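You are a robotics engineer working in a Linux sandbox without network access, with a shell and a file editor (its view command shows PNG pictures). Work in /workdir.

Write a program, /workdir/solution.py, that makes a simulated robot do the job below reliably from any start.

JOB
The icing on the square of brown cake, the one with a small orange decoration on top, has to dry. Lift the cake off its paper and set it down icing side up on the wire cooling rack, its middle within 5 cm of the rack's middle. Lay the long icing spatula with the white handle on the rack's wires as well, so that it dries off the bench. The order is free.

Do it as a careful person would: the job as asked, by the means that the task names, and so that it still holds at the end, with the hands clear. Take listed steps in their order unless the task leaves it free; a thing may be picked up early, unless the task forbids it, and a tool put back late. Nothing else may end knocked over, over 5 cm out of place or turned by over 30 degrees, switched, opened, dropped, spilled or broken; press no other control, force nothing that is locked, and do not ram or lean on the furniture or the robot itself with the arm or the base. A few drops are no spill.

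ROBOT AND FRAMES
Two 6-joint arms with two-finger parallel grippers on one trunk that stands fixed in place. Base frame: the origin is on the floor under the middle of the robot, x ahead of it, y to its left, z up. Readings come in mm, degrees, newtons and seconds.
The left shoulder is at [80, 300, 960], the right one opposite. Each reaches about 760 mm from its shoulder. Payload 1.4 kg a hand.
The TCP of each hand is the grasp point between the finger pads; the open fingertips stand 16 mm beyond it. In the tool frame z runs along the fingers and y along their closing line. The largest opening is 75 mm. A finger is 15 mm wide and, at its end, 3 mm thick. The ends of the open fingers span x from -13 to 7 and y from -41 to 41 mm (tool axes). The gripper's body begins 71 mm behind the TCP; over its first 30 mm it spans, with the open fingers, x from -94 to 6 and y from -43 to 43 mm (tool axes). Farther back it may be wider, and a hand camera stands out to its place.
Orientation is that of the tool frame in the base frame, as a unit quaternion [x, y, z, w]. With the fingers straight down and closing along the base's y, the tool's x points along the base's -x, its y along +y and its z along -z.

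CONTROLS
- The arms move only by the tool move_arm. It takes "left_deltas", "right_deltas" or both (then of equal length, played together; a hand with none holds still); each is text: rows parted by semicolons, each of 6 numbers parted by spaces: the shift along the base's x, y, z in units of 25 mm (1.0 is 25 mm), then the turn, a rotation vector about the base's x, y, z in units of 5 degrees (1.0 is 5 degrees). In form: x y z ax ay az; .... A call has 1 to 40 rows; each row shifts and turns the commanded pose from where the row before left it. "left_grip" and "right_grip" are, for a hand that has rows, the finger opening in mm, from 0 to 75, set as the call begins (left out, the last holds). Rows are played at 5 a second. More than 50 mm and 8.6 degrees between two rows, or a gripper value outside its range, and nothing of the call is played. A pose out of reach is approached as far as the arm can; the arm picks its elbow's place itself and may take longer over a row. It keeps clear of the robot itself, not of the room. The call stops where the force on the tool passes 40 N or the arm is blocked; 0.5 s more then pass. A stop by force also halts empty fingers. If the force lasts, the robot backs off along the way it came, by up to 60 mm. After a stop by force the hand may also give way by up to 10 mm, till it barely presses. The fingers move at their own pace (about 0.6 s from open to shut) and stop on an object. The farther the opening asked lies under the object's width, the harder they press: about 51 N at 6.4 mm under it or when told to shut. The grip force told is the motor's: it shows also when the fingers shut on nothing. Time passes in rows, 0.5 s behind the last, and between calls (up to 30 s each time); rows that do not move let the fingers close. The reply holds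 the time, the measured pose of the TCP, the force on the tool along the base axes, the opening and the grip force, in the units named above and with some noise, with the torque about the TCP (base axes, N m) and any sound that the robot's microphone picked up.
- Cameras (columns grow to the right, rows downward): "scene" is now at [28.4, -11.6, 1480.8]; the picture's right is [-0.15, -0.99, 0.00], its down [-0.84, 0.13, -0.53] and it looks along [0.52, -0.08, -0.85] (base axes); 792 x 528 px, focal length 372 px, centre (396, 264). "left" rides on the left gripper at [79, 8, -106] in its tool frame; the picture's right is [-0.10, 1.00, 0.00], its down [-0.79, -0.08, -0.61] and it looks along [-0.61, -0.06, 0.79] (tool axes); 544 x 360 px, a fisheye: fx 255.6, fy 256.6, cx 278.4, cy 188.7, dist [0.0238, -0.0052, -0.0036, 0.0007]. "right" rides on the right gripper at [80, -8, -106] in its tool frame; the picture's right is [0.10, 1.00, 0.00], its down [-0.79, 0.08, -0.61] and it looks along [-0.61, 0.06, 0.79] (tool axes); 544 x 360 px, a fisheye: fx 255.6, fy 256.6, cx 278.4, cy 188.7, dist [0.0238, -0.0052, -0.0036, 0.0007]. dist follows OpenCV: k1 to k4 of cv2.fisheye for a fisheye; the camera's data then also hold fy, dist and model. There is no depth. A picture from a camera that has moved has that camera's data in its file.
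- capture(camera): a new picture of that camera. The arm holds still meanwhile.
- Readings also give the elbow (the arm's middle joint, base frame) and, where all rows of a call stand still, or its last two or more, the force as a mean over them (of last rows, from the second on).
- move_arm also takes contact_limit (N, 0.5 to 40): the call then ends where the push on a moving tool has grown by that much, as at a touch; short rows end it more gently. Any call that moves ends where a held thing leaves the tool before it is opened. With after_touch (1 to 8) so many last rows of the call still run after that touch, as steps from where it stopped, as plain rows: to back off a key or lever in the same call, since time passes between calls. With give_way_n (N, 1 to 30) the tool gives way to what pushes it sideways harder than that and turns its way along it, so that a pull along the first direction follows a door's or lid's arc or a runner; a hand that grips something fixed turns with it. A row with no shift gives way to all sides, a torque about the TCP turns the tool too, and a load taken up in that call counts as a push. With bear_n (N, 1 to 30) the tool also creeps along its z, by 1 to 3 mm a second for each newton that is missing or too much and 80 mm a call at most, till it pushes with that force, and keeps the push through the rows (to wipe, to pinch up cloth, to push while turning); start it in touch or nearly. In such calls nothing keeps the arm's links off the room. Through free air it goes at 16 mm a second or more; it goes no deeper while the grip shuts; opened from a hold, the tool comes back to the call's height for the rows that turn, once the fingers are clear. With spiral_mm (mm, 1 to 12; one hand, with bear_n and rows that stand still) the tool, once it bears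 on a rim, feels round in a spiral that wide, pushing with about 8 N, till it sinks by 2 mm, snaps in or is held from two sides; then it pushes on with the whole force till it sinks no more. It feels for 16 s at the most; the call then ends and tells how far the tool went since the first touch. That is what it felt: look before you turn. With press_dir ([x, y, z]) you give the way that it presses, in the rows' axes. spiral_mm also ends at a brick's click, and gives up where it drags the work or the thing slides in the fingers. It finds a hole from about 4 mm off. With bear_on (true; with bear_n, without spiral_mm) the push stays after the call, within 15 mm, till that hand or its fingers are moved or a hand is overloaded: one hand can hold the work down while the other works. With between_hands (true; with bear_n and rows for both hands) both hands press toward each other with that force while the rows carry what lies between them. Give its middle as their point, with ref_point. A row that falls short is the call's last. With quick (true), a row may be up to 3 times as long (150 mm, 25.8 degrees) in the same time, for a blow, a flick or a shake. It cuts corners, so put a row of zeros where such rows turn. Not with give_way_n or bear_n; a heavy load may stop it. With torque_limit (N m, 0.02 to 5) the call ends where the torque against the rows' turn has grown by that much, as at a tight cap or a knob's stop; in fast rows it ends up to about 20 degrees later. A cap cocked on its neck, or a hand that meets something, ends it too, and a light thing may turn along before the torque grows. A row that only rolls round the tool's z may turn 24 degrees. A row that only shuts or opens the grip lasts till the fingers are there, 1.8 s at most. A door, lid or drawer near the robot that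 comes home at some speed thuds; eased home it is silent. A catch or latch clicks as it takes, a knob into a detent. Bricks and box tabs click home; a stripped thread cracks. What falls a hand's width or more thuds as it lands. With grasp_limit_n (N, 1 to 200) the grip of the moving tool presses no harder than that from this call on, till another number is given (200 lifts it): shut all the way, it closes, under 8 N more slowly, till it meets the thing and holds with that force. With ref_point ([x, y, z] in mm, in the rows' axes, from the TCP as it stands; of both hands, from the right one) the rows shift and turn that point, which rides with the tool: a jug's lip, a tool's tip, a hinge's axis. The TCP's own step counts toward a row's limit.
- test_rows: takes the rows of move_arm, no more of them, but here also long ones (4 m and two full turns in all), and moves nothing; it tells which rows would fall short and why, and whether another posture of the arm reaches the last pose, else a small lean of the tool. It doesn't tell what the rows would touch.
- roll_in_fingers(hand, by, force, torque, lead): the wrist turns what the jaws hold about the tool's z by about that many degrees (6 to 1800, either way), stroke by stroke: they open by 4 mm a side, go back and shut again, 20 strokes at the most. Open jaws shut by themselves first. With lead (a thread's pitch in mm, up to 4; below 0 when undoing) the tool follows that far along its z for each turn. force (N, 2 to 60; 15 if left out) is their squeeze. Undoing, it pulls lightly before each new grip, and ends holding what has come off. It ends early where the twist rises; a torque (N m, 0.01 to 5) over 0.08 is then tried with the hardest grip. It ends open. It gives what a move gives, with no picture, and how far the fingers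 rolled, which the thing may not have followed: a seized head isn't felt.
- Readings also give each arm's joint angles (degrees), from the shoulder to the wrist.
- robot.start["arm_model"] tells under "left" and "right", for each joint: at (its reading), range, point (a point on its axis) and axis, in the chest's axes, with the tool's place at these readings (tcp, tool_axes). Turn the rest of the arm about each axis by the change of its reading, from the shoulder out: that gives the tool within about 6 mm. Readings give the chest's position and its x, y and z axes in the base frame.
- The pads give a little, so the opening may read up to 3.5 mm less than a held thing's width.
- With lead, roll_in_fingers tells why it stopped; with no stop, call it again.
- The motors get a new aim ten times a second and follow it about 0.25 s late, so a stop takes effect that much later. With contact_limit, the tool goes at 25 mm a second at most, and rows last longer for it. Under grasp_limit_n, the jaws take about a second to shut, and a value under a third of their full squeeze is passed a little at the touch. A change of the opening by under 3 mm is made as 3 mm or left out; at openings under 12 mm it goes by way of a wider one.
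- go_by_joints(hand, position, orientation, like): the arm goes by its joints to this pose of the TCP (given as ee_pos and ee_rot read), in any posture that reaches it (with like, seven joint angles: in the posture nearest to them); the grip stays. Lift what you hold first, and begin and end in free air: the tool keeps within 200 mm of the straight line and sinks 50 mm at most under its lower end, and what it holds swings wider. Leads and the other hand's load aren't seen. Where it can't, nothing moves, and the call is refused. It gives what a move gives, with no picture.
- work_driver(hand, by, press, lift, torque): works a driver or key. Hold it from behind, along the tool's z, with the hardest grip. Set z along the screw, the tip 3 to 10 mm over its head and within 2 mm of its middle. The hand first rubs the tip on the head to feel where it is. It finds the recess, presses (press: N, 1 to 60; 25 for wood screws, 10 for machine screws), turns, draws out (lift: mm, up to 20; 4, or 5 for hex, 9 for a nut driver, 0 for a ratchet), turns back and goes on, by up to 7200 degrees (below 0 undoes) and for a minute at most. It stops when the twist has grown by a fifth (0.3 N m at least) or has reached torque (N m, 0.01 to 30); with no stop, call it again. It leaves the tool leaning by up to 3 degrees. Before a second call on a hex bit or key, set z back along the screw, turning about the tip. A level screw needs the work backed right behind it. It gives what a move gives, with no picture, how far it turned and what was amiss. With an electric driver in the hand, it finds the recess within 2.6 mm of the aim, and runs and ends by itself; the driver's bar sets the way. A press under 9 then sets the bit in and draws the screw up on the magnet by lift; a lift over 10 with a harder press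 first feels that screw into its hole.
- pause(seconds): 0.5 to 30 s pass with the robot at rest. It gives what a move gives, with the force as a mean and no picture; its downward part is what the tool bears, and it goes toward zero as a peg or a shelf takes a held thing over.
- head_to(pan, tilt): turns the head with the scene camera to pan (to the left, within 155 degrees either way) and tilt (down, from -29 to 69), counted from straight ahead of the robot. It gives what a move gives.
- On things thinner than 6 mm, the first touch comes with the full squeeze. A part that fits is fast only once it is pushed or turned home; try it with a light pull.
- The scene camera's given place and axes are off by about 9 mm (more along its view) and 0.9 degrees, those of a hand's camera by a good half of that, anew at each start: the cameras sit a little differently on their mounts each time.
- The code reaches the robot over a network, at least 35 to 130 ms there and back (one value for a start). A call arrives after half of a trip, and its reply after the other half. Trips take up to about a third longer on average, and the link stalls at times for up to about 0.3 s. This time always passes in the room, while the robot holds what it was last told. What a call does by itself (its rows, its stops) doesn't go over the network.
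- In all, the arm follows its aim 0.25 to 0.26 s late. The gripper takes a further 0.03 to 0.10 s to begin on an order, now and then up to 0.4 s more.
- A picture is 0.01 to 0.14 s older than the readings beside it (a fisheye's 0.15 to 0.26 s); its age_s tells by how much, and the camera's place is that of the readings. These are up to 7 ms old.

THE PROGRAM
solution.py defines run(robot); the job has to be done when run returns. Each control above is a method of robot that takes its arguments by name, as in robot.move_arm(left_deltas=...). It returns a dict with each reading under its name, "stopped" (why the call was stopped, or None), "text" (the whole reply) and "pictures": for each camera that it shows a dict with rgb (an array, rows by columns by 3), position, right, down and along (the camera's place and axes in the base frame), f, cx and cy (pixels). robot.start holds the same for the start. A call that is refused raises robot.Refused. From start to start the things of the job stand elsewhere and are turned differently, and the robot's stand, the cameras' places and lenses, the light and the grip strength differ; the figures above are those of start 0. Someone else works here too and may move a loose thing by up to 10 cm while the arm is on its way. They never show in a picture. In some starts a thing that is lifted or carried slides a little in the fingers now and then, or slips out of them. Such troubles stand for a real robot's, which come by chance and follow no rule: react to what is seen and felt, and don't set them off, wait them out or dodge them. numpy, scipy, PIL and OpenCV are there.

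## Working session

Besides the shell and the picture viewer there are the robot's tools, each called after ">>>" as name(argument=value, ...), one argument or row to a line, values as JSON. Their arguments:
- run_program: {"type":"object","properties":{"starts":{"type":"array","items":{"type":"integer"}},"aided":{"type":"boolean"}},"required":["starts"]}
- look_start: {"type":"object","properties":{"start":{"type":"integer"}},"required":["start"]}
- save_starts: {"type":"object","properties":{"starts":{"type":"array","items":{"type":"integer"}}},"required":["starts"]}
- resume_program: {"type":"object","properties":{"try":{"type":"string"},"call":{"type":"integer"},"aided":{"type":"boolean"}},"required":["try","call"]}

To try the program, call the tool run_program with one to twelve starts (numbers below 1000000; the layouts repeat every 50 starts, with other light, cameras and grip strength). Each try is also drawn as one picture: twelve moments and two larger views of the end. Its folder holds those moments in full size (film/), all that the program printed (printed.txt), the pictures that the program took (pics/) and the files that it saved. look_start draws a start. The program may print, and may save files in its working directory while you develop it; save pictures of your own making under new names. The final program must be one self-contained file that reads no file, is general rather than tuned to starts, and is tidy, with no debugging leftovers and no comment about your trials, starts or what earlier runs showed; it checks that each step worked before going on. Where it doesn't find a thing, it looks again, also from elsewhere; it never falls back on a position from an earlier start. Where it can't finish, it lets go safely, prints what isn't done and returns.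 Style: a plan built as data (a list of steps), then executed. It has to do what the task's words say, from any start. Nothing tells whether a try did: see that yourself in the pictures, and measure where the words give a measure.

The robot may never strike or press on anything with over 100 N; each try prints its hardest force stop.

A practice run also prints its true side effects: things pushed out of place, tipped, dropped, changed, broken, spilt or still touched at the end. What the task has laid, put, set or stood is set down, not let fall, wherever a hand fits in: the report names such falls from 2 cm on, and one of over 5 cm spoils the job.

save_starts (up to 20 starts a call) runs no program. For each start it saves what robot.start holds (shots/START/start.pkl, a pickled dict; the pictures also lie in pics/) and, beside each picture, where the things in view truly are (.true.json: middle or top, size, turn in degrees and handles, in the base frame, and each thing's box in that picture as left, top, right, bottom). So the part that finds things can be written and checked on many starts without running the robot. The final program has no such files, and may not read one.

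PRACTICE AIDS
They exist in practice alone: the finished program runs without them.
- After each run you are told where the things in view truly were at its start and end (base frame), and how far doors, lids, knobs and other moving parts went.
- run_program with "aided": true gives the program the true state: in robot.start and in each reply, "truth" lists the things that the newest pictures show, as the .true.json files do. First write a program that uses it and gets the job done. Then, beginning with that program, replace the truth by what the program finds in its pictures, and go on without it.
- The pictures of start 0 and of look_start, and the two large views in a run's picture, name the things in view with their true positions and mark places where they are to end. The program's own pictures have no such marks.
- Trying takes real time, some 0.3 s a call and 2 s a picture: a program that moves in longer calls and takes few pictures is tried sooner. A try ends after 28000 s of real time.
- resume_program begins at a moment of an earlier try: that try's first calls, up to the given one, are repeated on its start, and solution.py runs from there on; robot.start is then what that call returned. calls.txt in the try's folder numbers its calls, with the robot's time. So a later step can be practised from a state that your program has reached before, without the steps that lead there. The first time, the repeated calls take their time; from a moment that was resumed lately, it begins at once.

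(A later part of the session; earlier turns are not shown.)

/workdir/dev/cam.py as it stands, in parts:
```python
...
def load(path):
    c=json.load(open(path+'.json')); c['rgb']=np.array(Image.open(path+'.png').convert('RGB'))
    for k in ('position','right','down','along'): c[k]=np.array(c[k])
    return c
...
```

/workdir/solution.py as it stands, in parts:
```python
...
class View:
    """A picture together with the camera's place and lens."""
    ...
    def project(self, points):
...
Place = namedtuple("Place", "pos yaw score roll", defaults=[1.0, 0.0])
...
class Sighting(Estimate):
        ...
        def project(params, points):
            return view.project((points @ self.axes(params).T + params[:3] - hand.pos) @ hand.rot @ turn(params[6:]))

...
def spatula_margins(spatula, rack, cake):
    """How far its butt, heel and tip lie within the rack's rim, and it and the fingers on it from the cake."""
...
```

>>> run_program(
  starts=[3072,3073,3074,3075,3076,3077,3078,3079,3080,3081,3082,3083],
)

```text
start 3072: the program ran to its end; ended at 148 s after 71 calls; force stops 0; side effects: none; picture: runs/059_start3072/film.png
truly, at the start (base frame, mm): pumpkin cake middle [773.0, 303.0, 925.0]; cooling rack top [596.0, -16.0, 918.0], turned -93.0 degrees; icing spatula middle [599.0, -329.0, 915.0], turned 3.0 degrees; cooling rack middle [596.0, -16.0, 909.0], turned -93.0 degrees; flour sack middle [455.0, 490.0, 553.0], turned -90.0 degrees; cinnamon roll middle [502.0, 689.0, 929.0]
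truly, at the end (base frame, mm): pumpkin cake middle [603.0, -16.0, 942.0]; icing spatula middle [609.0, -143.0, 933.0], turned -39.0 degrees; cinnamon roll middle [502.0, 689.0, 929.0]
done: the cake stands icing side up on the middle of the rack
done: the spatula lies on the rack's wires

start 3073: the program ran to its end; ended at 272 s after 165 calls; force stops 0; side effects: none; picture: runs/059_start3073/film.png
truly, at the start (base frame, mm): pumpkin cake middle [773.0, 303.0, 925.0]; cooling rack top [527.0, 30.0, 918.0], turned 0.0 degrees; icing spatula middle [505.0, -208.0, 915.0], turned 16.0 degrees; cooling rack middle [527.0, 30.0, 909.0], turned 0.0 degrees; flour sack middle [455.0, 490.0, 553.0], turned -90.0 degrees; cinnamon roll middle [502.0, 689.0, 929.0]
truly, at the end (base frame, mm): pumpkin cake middle [535.0, 25.0, 942.0]; icing spatula middle [533.0, -60.0, 933.0], turned -6.0 degrees; cinnamon roll middle [502.0, 689.0, 929.0]
lift: stopped in row 9 (right hand): the held thing left the tool; the commanded pose is now the measured one
carry: stopped in row 5 (right hand): the held thing left the tool; the commanded pose is now the measured one
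carry: stopped in row 4 (right hand): the held thing left the tool; the commanded pose is now the measured one
done: the cake stands icing side up on the middle of the rack
done: the spatula lies on the rack's wires

start 3074: the program ran to its end; ended at 176 s after 91 calls; force stops 0; side effects: none; picture: runs/059_start3074/film.png
truly, at the start (base frame, mm): pumpkin cake middle [773.0, 303.0, 925.0]; cooling rack top [562.0, -51.0, 918.0], turned -100.0 degrees; icing spatula middle [657.0, -295.0, 915.0], turned -2.0 degrees; cooling rack middle [562.0, -51.0, 909.0], turned -100.0 degrees; flour sack middle [455.0, 490.0, 553.0], turned -90.0 degrees; icing crumb middle [686.0, 501.0, 901.0], turned -10.0 degrees; cinnamon roll middle [502.0, 689.0, 929.0]
truly, at the end (base frame, mm): pumpkin cake middle [567.0, -49.0, 942.0]; cooling rack top [562.0, -51.0, 918.0], turned -100.0 degrees; icing spatula middle [645.0, -75.0, 933.0], turned 64.0 degrees; cinnamon roll middle [502.0, 689.0, 929.0]
done: the cake stands icing side up on the middle of the rack
done: the spatula lies on the rack's wires

start 3075: the program ran to its end; ended at 153 s after 84 calls; force stops 0; side effects: none; picture: runs/059_start3075/film.png
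truly, at the start (base frame, mm): pumpkin cake middle [773.0, 253.0, 925.0]; cooling rack top [613.0, -83.0, 918.0], turned 133.0 degrees; icing spatula middle [657.0, -370.0, 915.0], turned -2.0 degrees; cooling rack middle [613.0, -83.0, 909.0], turned 133.0 degrees; flour sack middle [455.0, 440.0, 553.0], turned -90.0 degrees; cinnamon roll middle [502.0, 639.0, 929.0]
truly, at the end (base frame, mm): pumpkin cake middle [619.0, -82.0, 942.0]; cooling rack top [613.0, -84.0, 918.0], turned 133.0 degrees; icing spatula middle [551.0, -126.0, 933.0], turned -42.0 degrees; cinnamon roll middle [502.0, 639.0, 929.0]; cinnamon roll middle [505.0, 783.0, 929.0]
done: the cake stands icing side up on the middle of the rack
done: the spatula lies on the rack's wires

start 3076: the program ran to its end; ended at 125 s after 72 calls; force stops 0; side effects: none; picture: runs/059_start3076/film.png
truly, at the start (base frame, mm): pumpkin cake middle [723.0, 353.0, 925.0]; cooling rack top [542.0, 57.0, 918.0], turned -27.0 degrees; icing spatula middle [456.0, -288.0, 915.0], turned -23.0 degrees; cooling rack middle [542.0, 57.0, 909.0], turned -27.0 degrees; paper square middle [732.0, 371.0, 901.0], its own corners [[684.0, 458.0, 900.0], [640.0, 339.0, 900.0], [787.0, 278.0, 900.0], [790.0, 418.0, 905.0]], 100% lying open
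truly, at the end (base frame, mm): pumpkin cake middle [555.0, 59.0, 942.0]; icing spatula middle [513.0, -29.0, 933.0], turned -27.0 degrees; cinnamon roll middle [452.0, 739.0, 929.0]; icing crumb middle [636.0, 551.0, 901.0], turned -10.0 degrees
done: the cake stands icing side up on the middle of the rack
done: the spatula lies on the rack's wires

start 3077: the program ran to its end; ended at 152 s after 77 calls; force stops 0; side effects: none; picture: runs/059_start3077/film.png
truly, at the start (base frame, mm): pumpkin cake middle [773.0, 303.0, 925.0]; cooling rack top [619.0, -11.0, 918.0], turned 94.0 degrees; icing spatula middle [408.0, -333.0, 915.0], turned -100.0 degrees; flour sack middle [455.0, 490.0, 553.0], turned -90.0 degrees; cooling rack middle [619.0, -11.0, 909.0], turned 94.0 degrees; icing crumb middle [686.0, 501.0, 901.0], turned -10.0 degrees; cinnamon roll middle [502.0, 689.0, 929.0]
truly, at the end (base frame, mm): pumpkin cake middle [613.0, -17.0, 942.0]; cooling rack top [619.0, -11.0, 918.0], turned 94.0 degrees; icing spatula middle [518.0, -35.0, 933.0], turned -86.0 degrees; cinnamon roll middle [502.0, 689.0, 929.0]
done: the cake stands icing side up on the middle of the rack
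done: the spatula lies on the rack's wires

start 3078: the program ran to its end; ended at 131 s after 75 calls; force stops 0; side effects: none; picture: runs/059_start3078/film.png
truly, at the start (base frame, mm): pumpkin cake middle [773.0, 303.0, 925.0]; cooling rack top [610.0, -16.0, 918.0], turned 132.0 degrees; icing spatula middle [592.0, -348.0, 915.0], turned -14.0 degrees; flour sack middle [455.0, 490.0, 553.0], turned -90.0 degrees; cooling rack middle [610.0, -16.0, 909.0], turned 132.0 degrees; icing crumb middle [686.0, 501.0, 901.0], turned -10.0 degrees; cinnamon roll middle [502.0, 689.0, 929.0]
truly, at the end (base frame, mm): pumpkin cake middle [610.0, -20.0, 942.0]; cooling rack top [610.0, -16.0, 918.0], turned 132.0 degrees; icing spatula middle [538.0, -99.0, 933.0], turned -43.0 degrees; cinnamon roll middle [502.0, 689.0, 929.0]
done: the cake stands icing side up on the middle of the rack
done: the spatula lies on the rack's wires

start 3079: the program ran to its end; ended at 161 s after 85 calls; force stops 0; side effects: none; picture: runs/059_start3079/film.png
truly, at the start (base frame, mm): pumpkin cake middle [723.0, 353.0, 925.0]; cooling rack top [650.0, 34.0, 918.0], turned -86.0 degrees; icing spatula middle [610.0, -274.0, 915.0], turned 25.0 degrees; paper square middle [732.0, 371.0, 901.0], its own corners [[684.0, 458.0, 900.0], [640.0, 339.0, 900.0], [787.0, 278.0, 900.0], [790.0, 418.0, 905.0]], 100% lying open
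truly, at the end (base frame, mm): pumpkin cake middle [659.0, 31.0, 942.0]; cooling rack top [650.0, 34.0, 918.0], turned -86.0 degrees; icing spatula middle [703.0, -60.0, 933.0], turned 35.0 degrees; cinnamon roll middle [452.0, 739.0, 929.0]; icing crumb middle [636.0, 551.0, 901.0], turned -10.0 degrees
done: the cake stands icing side up on the middle of the rack
done: the spatula lies on the rack's wires

start 3080: the program ran to its end; ended at 132 s after 67 calls; force stops 0; side effects: none; picture: runs/059_start3080/film.png
truly, at the start (base frame, mm): pumpkin cake middle [723.0, 353.0, 925.0]; cooling rack top [561.0, 11.0, 918.0], turned -85.0 degrees; icing spatula middle [530.0, -268.0, 915.0], turned -11.0 degrees; cooling rack middle [561.0, 11.0, 909.0], turned -85.0 degrees
truly, at the end (base frame, mm): pumpkin cake middle [557.0, 8.0, 942.0]; cooling rack top [561.0, 11.0, 918.0], turned -85.0 degrees; icing spatula middle [622.0, -64.0, 933.0], turned 43.0 degrees; cinnamon roll middle [452.0, 739.0, 929.0]
done: the cake stands icing side up on the middle of the rack
done: the spatula lies on the rack's wires

start 3081: the program ran to its end; ended at 158 s after 81 calls; force stops 0; side effects: none; picture: runs/059_start3081/film.png
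truly, at the start (base frame, mm): pumpkin cake middle [773.0, 403.0, 925.0]; cooling rack top [667.0, 81.0, 918.0], turned -114.0 degrees; icing spatula middle [583.0, -228.0, 915.0], turned -8.0 degrees; cooling rack middle [667.0, 81.0, 909.0], turned -114.0 degrees
truly, at the end (base frame, mm): pumpkin cake middle [675.0, 87.0, 942.0]; icing spatula middle [691.0, -1.0, 933.0], turned 12.0 degrees; cinnamon roll middle [502.0, 789.0, 929.0]
done: the cake stands icing side up on the middle of the rack
done: the spatula lies on the rack's wires

start 3082: the program ran to its end; ended at 124 s after 73 calls; force stops 0; side effects: none; picture: runs/059_start3082/film.png
truly, at the start (base frame, mm): pumpkin cake middle [723.0, 353.0, 925.0]; cooling rack top [502.0, 96.0, 918.0], turned 16.0 degrees; icing spatula middle [559.0, -263.0, 915.0], turned -26.0 degrees; cooling rack middle [502.0, 96.0, 909.0], turned 16.0 degrees; paper square middle [732.0, 371.0, 901.0], its own corners [[684.0, 458.0, 900.0], [640.0, 339.0, 900.0], [787.0, 278.0, 900.0], [790.0, 418.0, 905.0]], 100% lying open
truly, at the end (base frame, mm): pumpkin cake middle [509.0, 95.0, 942.0]; icing spatula middle [534.0, 13.0, 933.0], turned 9.0 degrees; cinnamon roll middle [452.0, 739.0, 929.0]; icing crumb middle [636.0, 551.0, 901.0], turned -10.0 degrees
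done: the cake stands icing side up on the middle of the rack
done: the spatula lies on the rack's wires

start 3083: the program ran to its end; ended at 158 s after 89 calls; force stops 0; side effects: none; picture: runs/059_start3083/film.png
truly, at the start (base frame, mm): pumpkin cake middle [773.0, 303.0, 925.0]; cooling rack top [572.0, -88.0, 918.0], turned -2.0 degrees; icing spatula middle [632.0, -378.0, 915.0], turned -15.0 degrees; cooling rack middle [572.0, -88.0, 909.0], turned -2.0 degrees; flour sack middle [455.0, 490.0, 553.0], turned -90.0 degrees; cinnamon roll middle [502.0, 689.0, 929.0]
truly, at the end (base frame, mm): pumpkin cake middle [562.0, -96.0, 942.0]; cooling rack top [572.0, -88.0, 918.0], turned -2.0 degrees; icing spatula middle [588.0, -187.0, 933.0], turned 0.0 degrees; cinnamon roll middle [502.0, 689.0, 929.0]
done: the cake stands icing side up on the middle of the rack
done: the spatula lies on the rack's wires
```

>>> run_program(
  starts=[3084,3085],
)

```text
start 3084: the program ran to its end; ended at 140 s after 73 calls; force stops 0; side effects: none; picture: runs/060_start3084/film.png
truly, at the start (base frame, mm): pumpkin cake middle [773.0, 303.0, 925.0]; cooling rack top [666.0, -102.0, 918.0], turned -171.0 degrees; icing spatula middle [665.0, -316.0, 915.0], turned 3.0 degrees; flour sack middle [455.0, 490.0, 553.0], turned -90.0 degrees; cooling rack middle [666.0, -102.0, 909.0], turned -171.0 degrees; cinnamon roll middle [502.0, 689.0, 929.0]
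truly, at the end (base frame, mm): pumpkin cake middle [668.0, -99.0, 942.0]; cooling rack top [666.0, -102.0, 918.0], turned -171.0 degrees; icing spatula middle [689.0, -186.0, 933.0], turned 3.0 degrees; cinnamon roll middle [502.0, 689.0, 929.0]
done: the cake stands icing side up on the middle of the rack
done: the spatula lies on the rack's wires

start 3085: the program ran to its end; ended at 142 s after 77 calls; force stops 0; side effects: none; picture: runs/060_start3085/film.png
truly, at the start (base frame, mm): pumpkin cake middle [773.0, 353.0, 925.0]; cooling rack top [628.0, 47.0, 918.0], turned -173.0 degrees; icing spatula middle [693.0, -219.0, 915.0], turned -3.0 degrees; cooling rack middle [628.0, 47.0, 909.0], turned -173.0 degrees; flour sack middle [455.0, 540.0, 553.0], turned -90.0 degrees
truly, at the end (base frame, mm): pumpkin cake middle [643.0, 47.0, 942.0]; cooling rack top [628.0, 47.0, 918.0], turned -173.0 degrees; icing spatula middle [643.0, -39.0, 933.0], turned 3.0 degrees; cinnamon roll middle [502.0, 739.0, 929.0]
done: the cake stands icing side up on the middle of the rack
done: the spatula lies on the rack's wires
```

```bash
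cd /workdir && cat > dev/t51.py <<'EOF'
import sys, json, glob, numpy as np, cv2
sys.path.insert(0, '/workdir')
import solution as S
from PIL import Image
# start, rack x y yaw, cake x y, spatula x y yaw
T = """3036 562 16 -94 566 17 577 -104 -41;3037 591 -108 155 594 -107 567 -198 -24;3038 699 -211 -173 701 -201 714 -304 0
3039 669 -45 123 677 -51 603 -88 -47;3040 536 10 3 534 9 546 -83 -4;3041 514 30 -8 518 22 509 -60 -14;3042 651 -10 93 648 -11 672 -127 -34
3043 574 -10 11 565 -9 579 -98 -162;3044 542 -21 131 542 -19 486 -96 -42;3045 635 43 -76 635 48 690 -13 48;3046 606 -6 78 606 -15 692 -47 53
3047 553 -62 -6 557 -63 551 -143 -12;3048 564 30 0 568 20 584 -59 -6;3049 638 -20 -179 643 -10 647 -108 -4;3050 546 -27 136 543 -25 488 -100 -42
3051 605 -112 -168 610 -113 624 -197 4;3052 608 91 -171 601 90 612 2 9;3053 566 18 178 571 16 564 -65 -9;3054 576 32 -171 585 28 596 -53 2
3055 614 43 0 625 41 612 -43 0;3056 666 -46 118 683 -52 657 -152 -44;3057 621 52 19 629 55 657 -25 12;3058 621 49 110 617 39 667 -19 58
3059 580 30 0 585 25 587 -55 -6;3060 650 -12 16 649 -11 680 -100 10;3061 580 -25 -168 588 -22 611 -114 5;3062 601 -95 119 623 -93 538 -148 -56
3063 528 -100 -178 524 -110 552 -203 3;3064 687 109 11 690 99 692 3 11;3065 663 -167 165 662 -164 643 -250 -15;3066 578 15 -90 593 15 616 -106 -35
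3067 605 2 -68 606 -4 660 -59 56;3068 622 0 150 628 -5 577 -83 -30;3069 627 -11 5 635 -9 647 -99 1;3070 656 60 -161 664 58 694 -30 14
3071 617 84 -17 615 84 592 3 -18;3072 596 -16 -93 603 -16 609 -143 -39;3073 527 30 0 535 25 533 -60 -6;3074 562 -51 -100 567 -49 645 -75 64
3075 613 -84 133 619 -82 551 -126 -42;3076 542 57 -27 555 59 513 -29 -27;3077 619 -11 94 613 -17 518 -35 -86;3078 610 -16 132 610 -20 538 -99 -43
3079 650 34 -86 659 31 703 -60 35;3080 561 11 -85 557 8 622 -64 43;3081 667 81 -114 675 87 691 -1 12;3082 502 96 16 509 95 534 13 9
3083 572 -88 -2 562 -96 588 -187 0;3084 666 -102 -171 668 -99 689 -186 3;3085 628 47 -173 643 47 643 -39 3"""
rows = np.array([r.split() for r in T.replace('\n', ';').split(';')], float)
ds, ms, tiles = [], [], []
for s, rx, ry, ra, cx, cy, sx, sy, sa in rows:
    rack, sp = S.Place(np.array([rx, ry, 918]), ra), S.Place(np.array([sx, sy, 918]), sa)
    ds.append(np.hypot(cx - rx, cy - ry)); ms.append(S.spatula_margins(sp, rack, None)[:3])
    d = glob.glob(f'runs/*_start{int(s)}')[0]; f = sorted(glob.glob(d + '/pics/*_scene.png'))[-1]
    p = json.load(open(f[:-4] + '.json')); p['rgb'] = np.array(Image.open(f).convert('RGB'))
    u, v = S.View(p).project(rack.pos).astype(int)
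    t = p['rgb'][v-80:v+85, u-100:u+100].copy(); cv2.putText(t, str(int(s)), (2, 12), 0, 0.45, (255, 255, 255)); tiles.append(t)
ms = np.array(ms)
print(len(rows), 'cake to middle: max %.0f mean %.0f' % (max(ds), np.mean(ds)))
print('within rim butt/middle/tip min', ms.min(0).round(), 'tip past the rim in', (ms[:, 2] < 0).sum())
print([(int(r[0]), int(m[2])) for r, m in zip(rows, ms) if m[2] < 0])
Image.fromarray(np.vstack([np.hstack(tiles[i:i+10]) for i in range(0, 50, 10)])).save('dev/v.png')
EOF
python3 dev/t51.py; grep -c "left the tool" runs/*_start30[3-8]?/printed.txt | grep -v ':0'; grep -h -v -E "^done|right hand\): the held thing left" runs/*_start30[3-8]?/printed.txt; md5sum solution.py runs/060_start3085/solution.py
```

```text
50 cake to middle: max 22 mean 8
within rim butt/middle/tip min [  7.  21. -59.] tip past the rim in 13
[(3036, -30), (3042, -23), (3045, -46), (3046, -32), (3056, -46), (3058, -19), (3066, -45), (3067, -34), (3072, -32), (3074, -1), (3079, -57), (3080, -54), (3081, -58)]
runs/056_start3041/printed.txt:1
runs/056_start3042/printed.txt:1
runs/057_start3051/printed.txt:2
runs/057_start3058/printed.txt:2
runs/058_start3067/printed.txt:1
runs/059_start3073/printed.txt:3
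2cac9caf351b7544a72d8119d6c7cdeb  solution.py
2cac9caf351b7544a72d8119d6c7cdeb  runs/060_start3085/solution.py
```

View /workdir/dev/v.png

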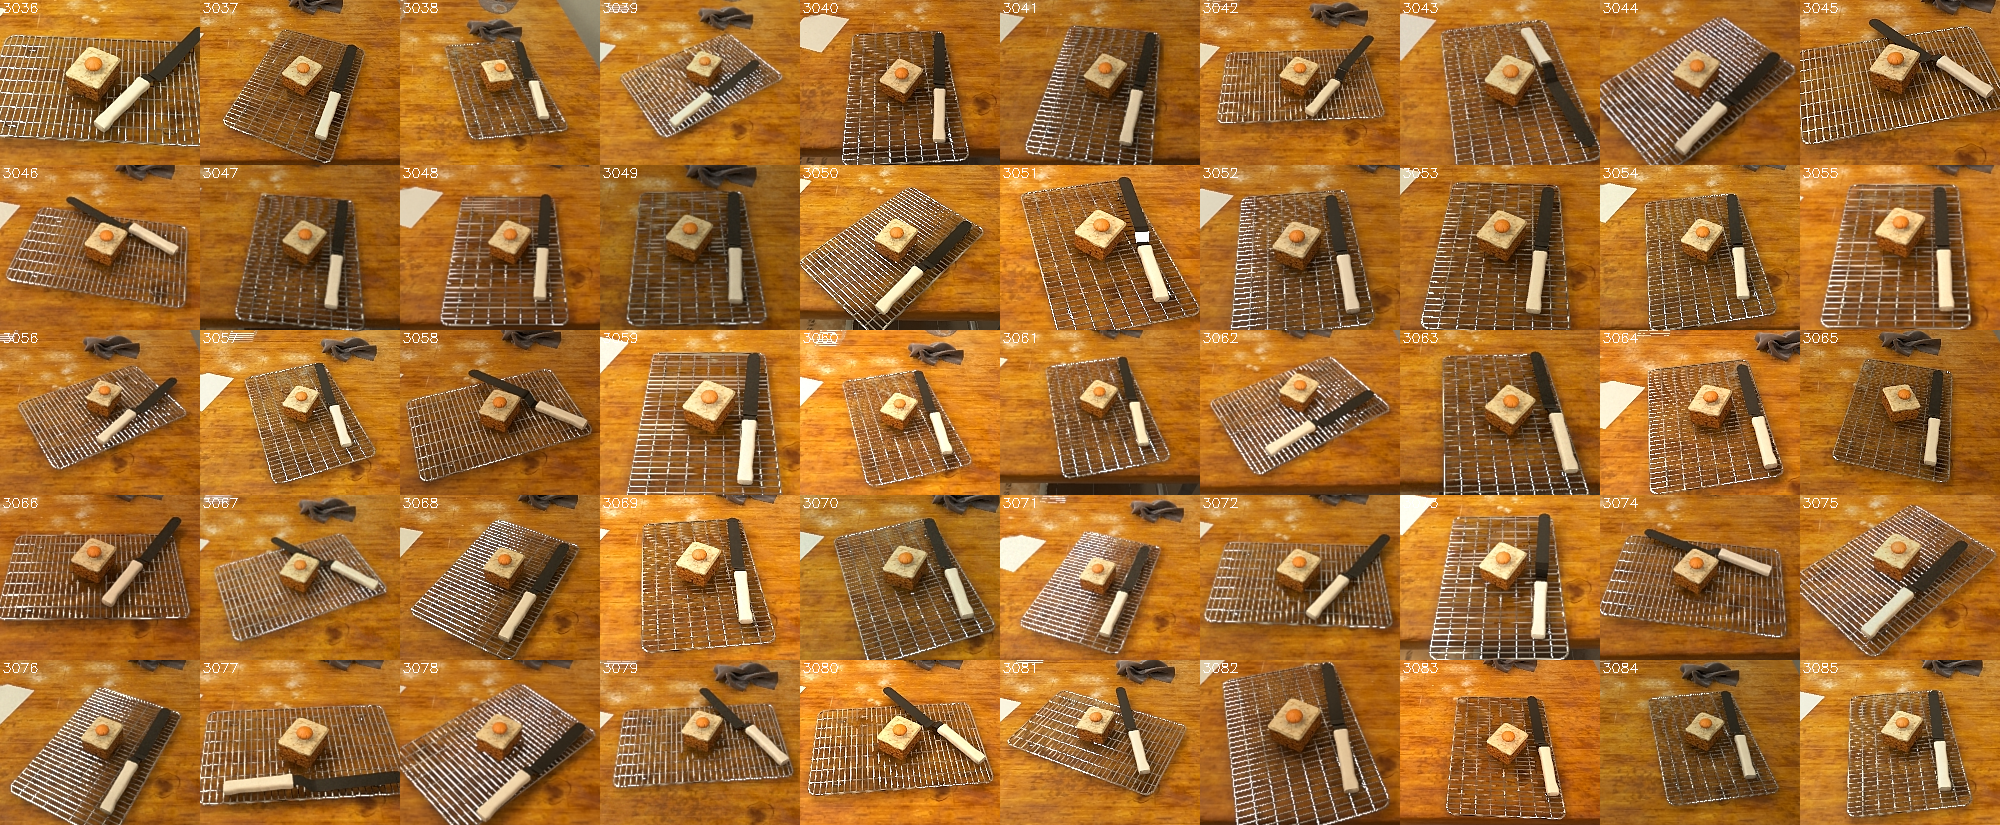

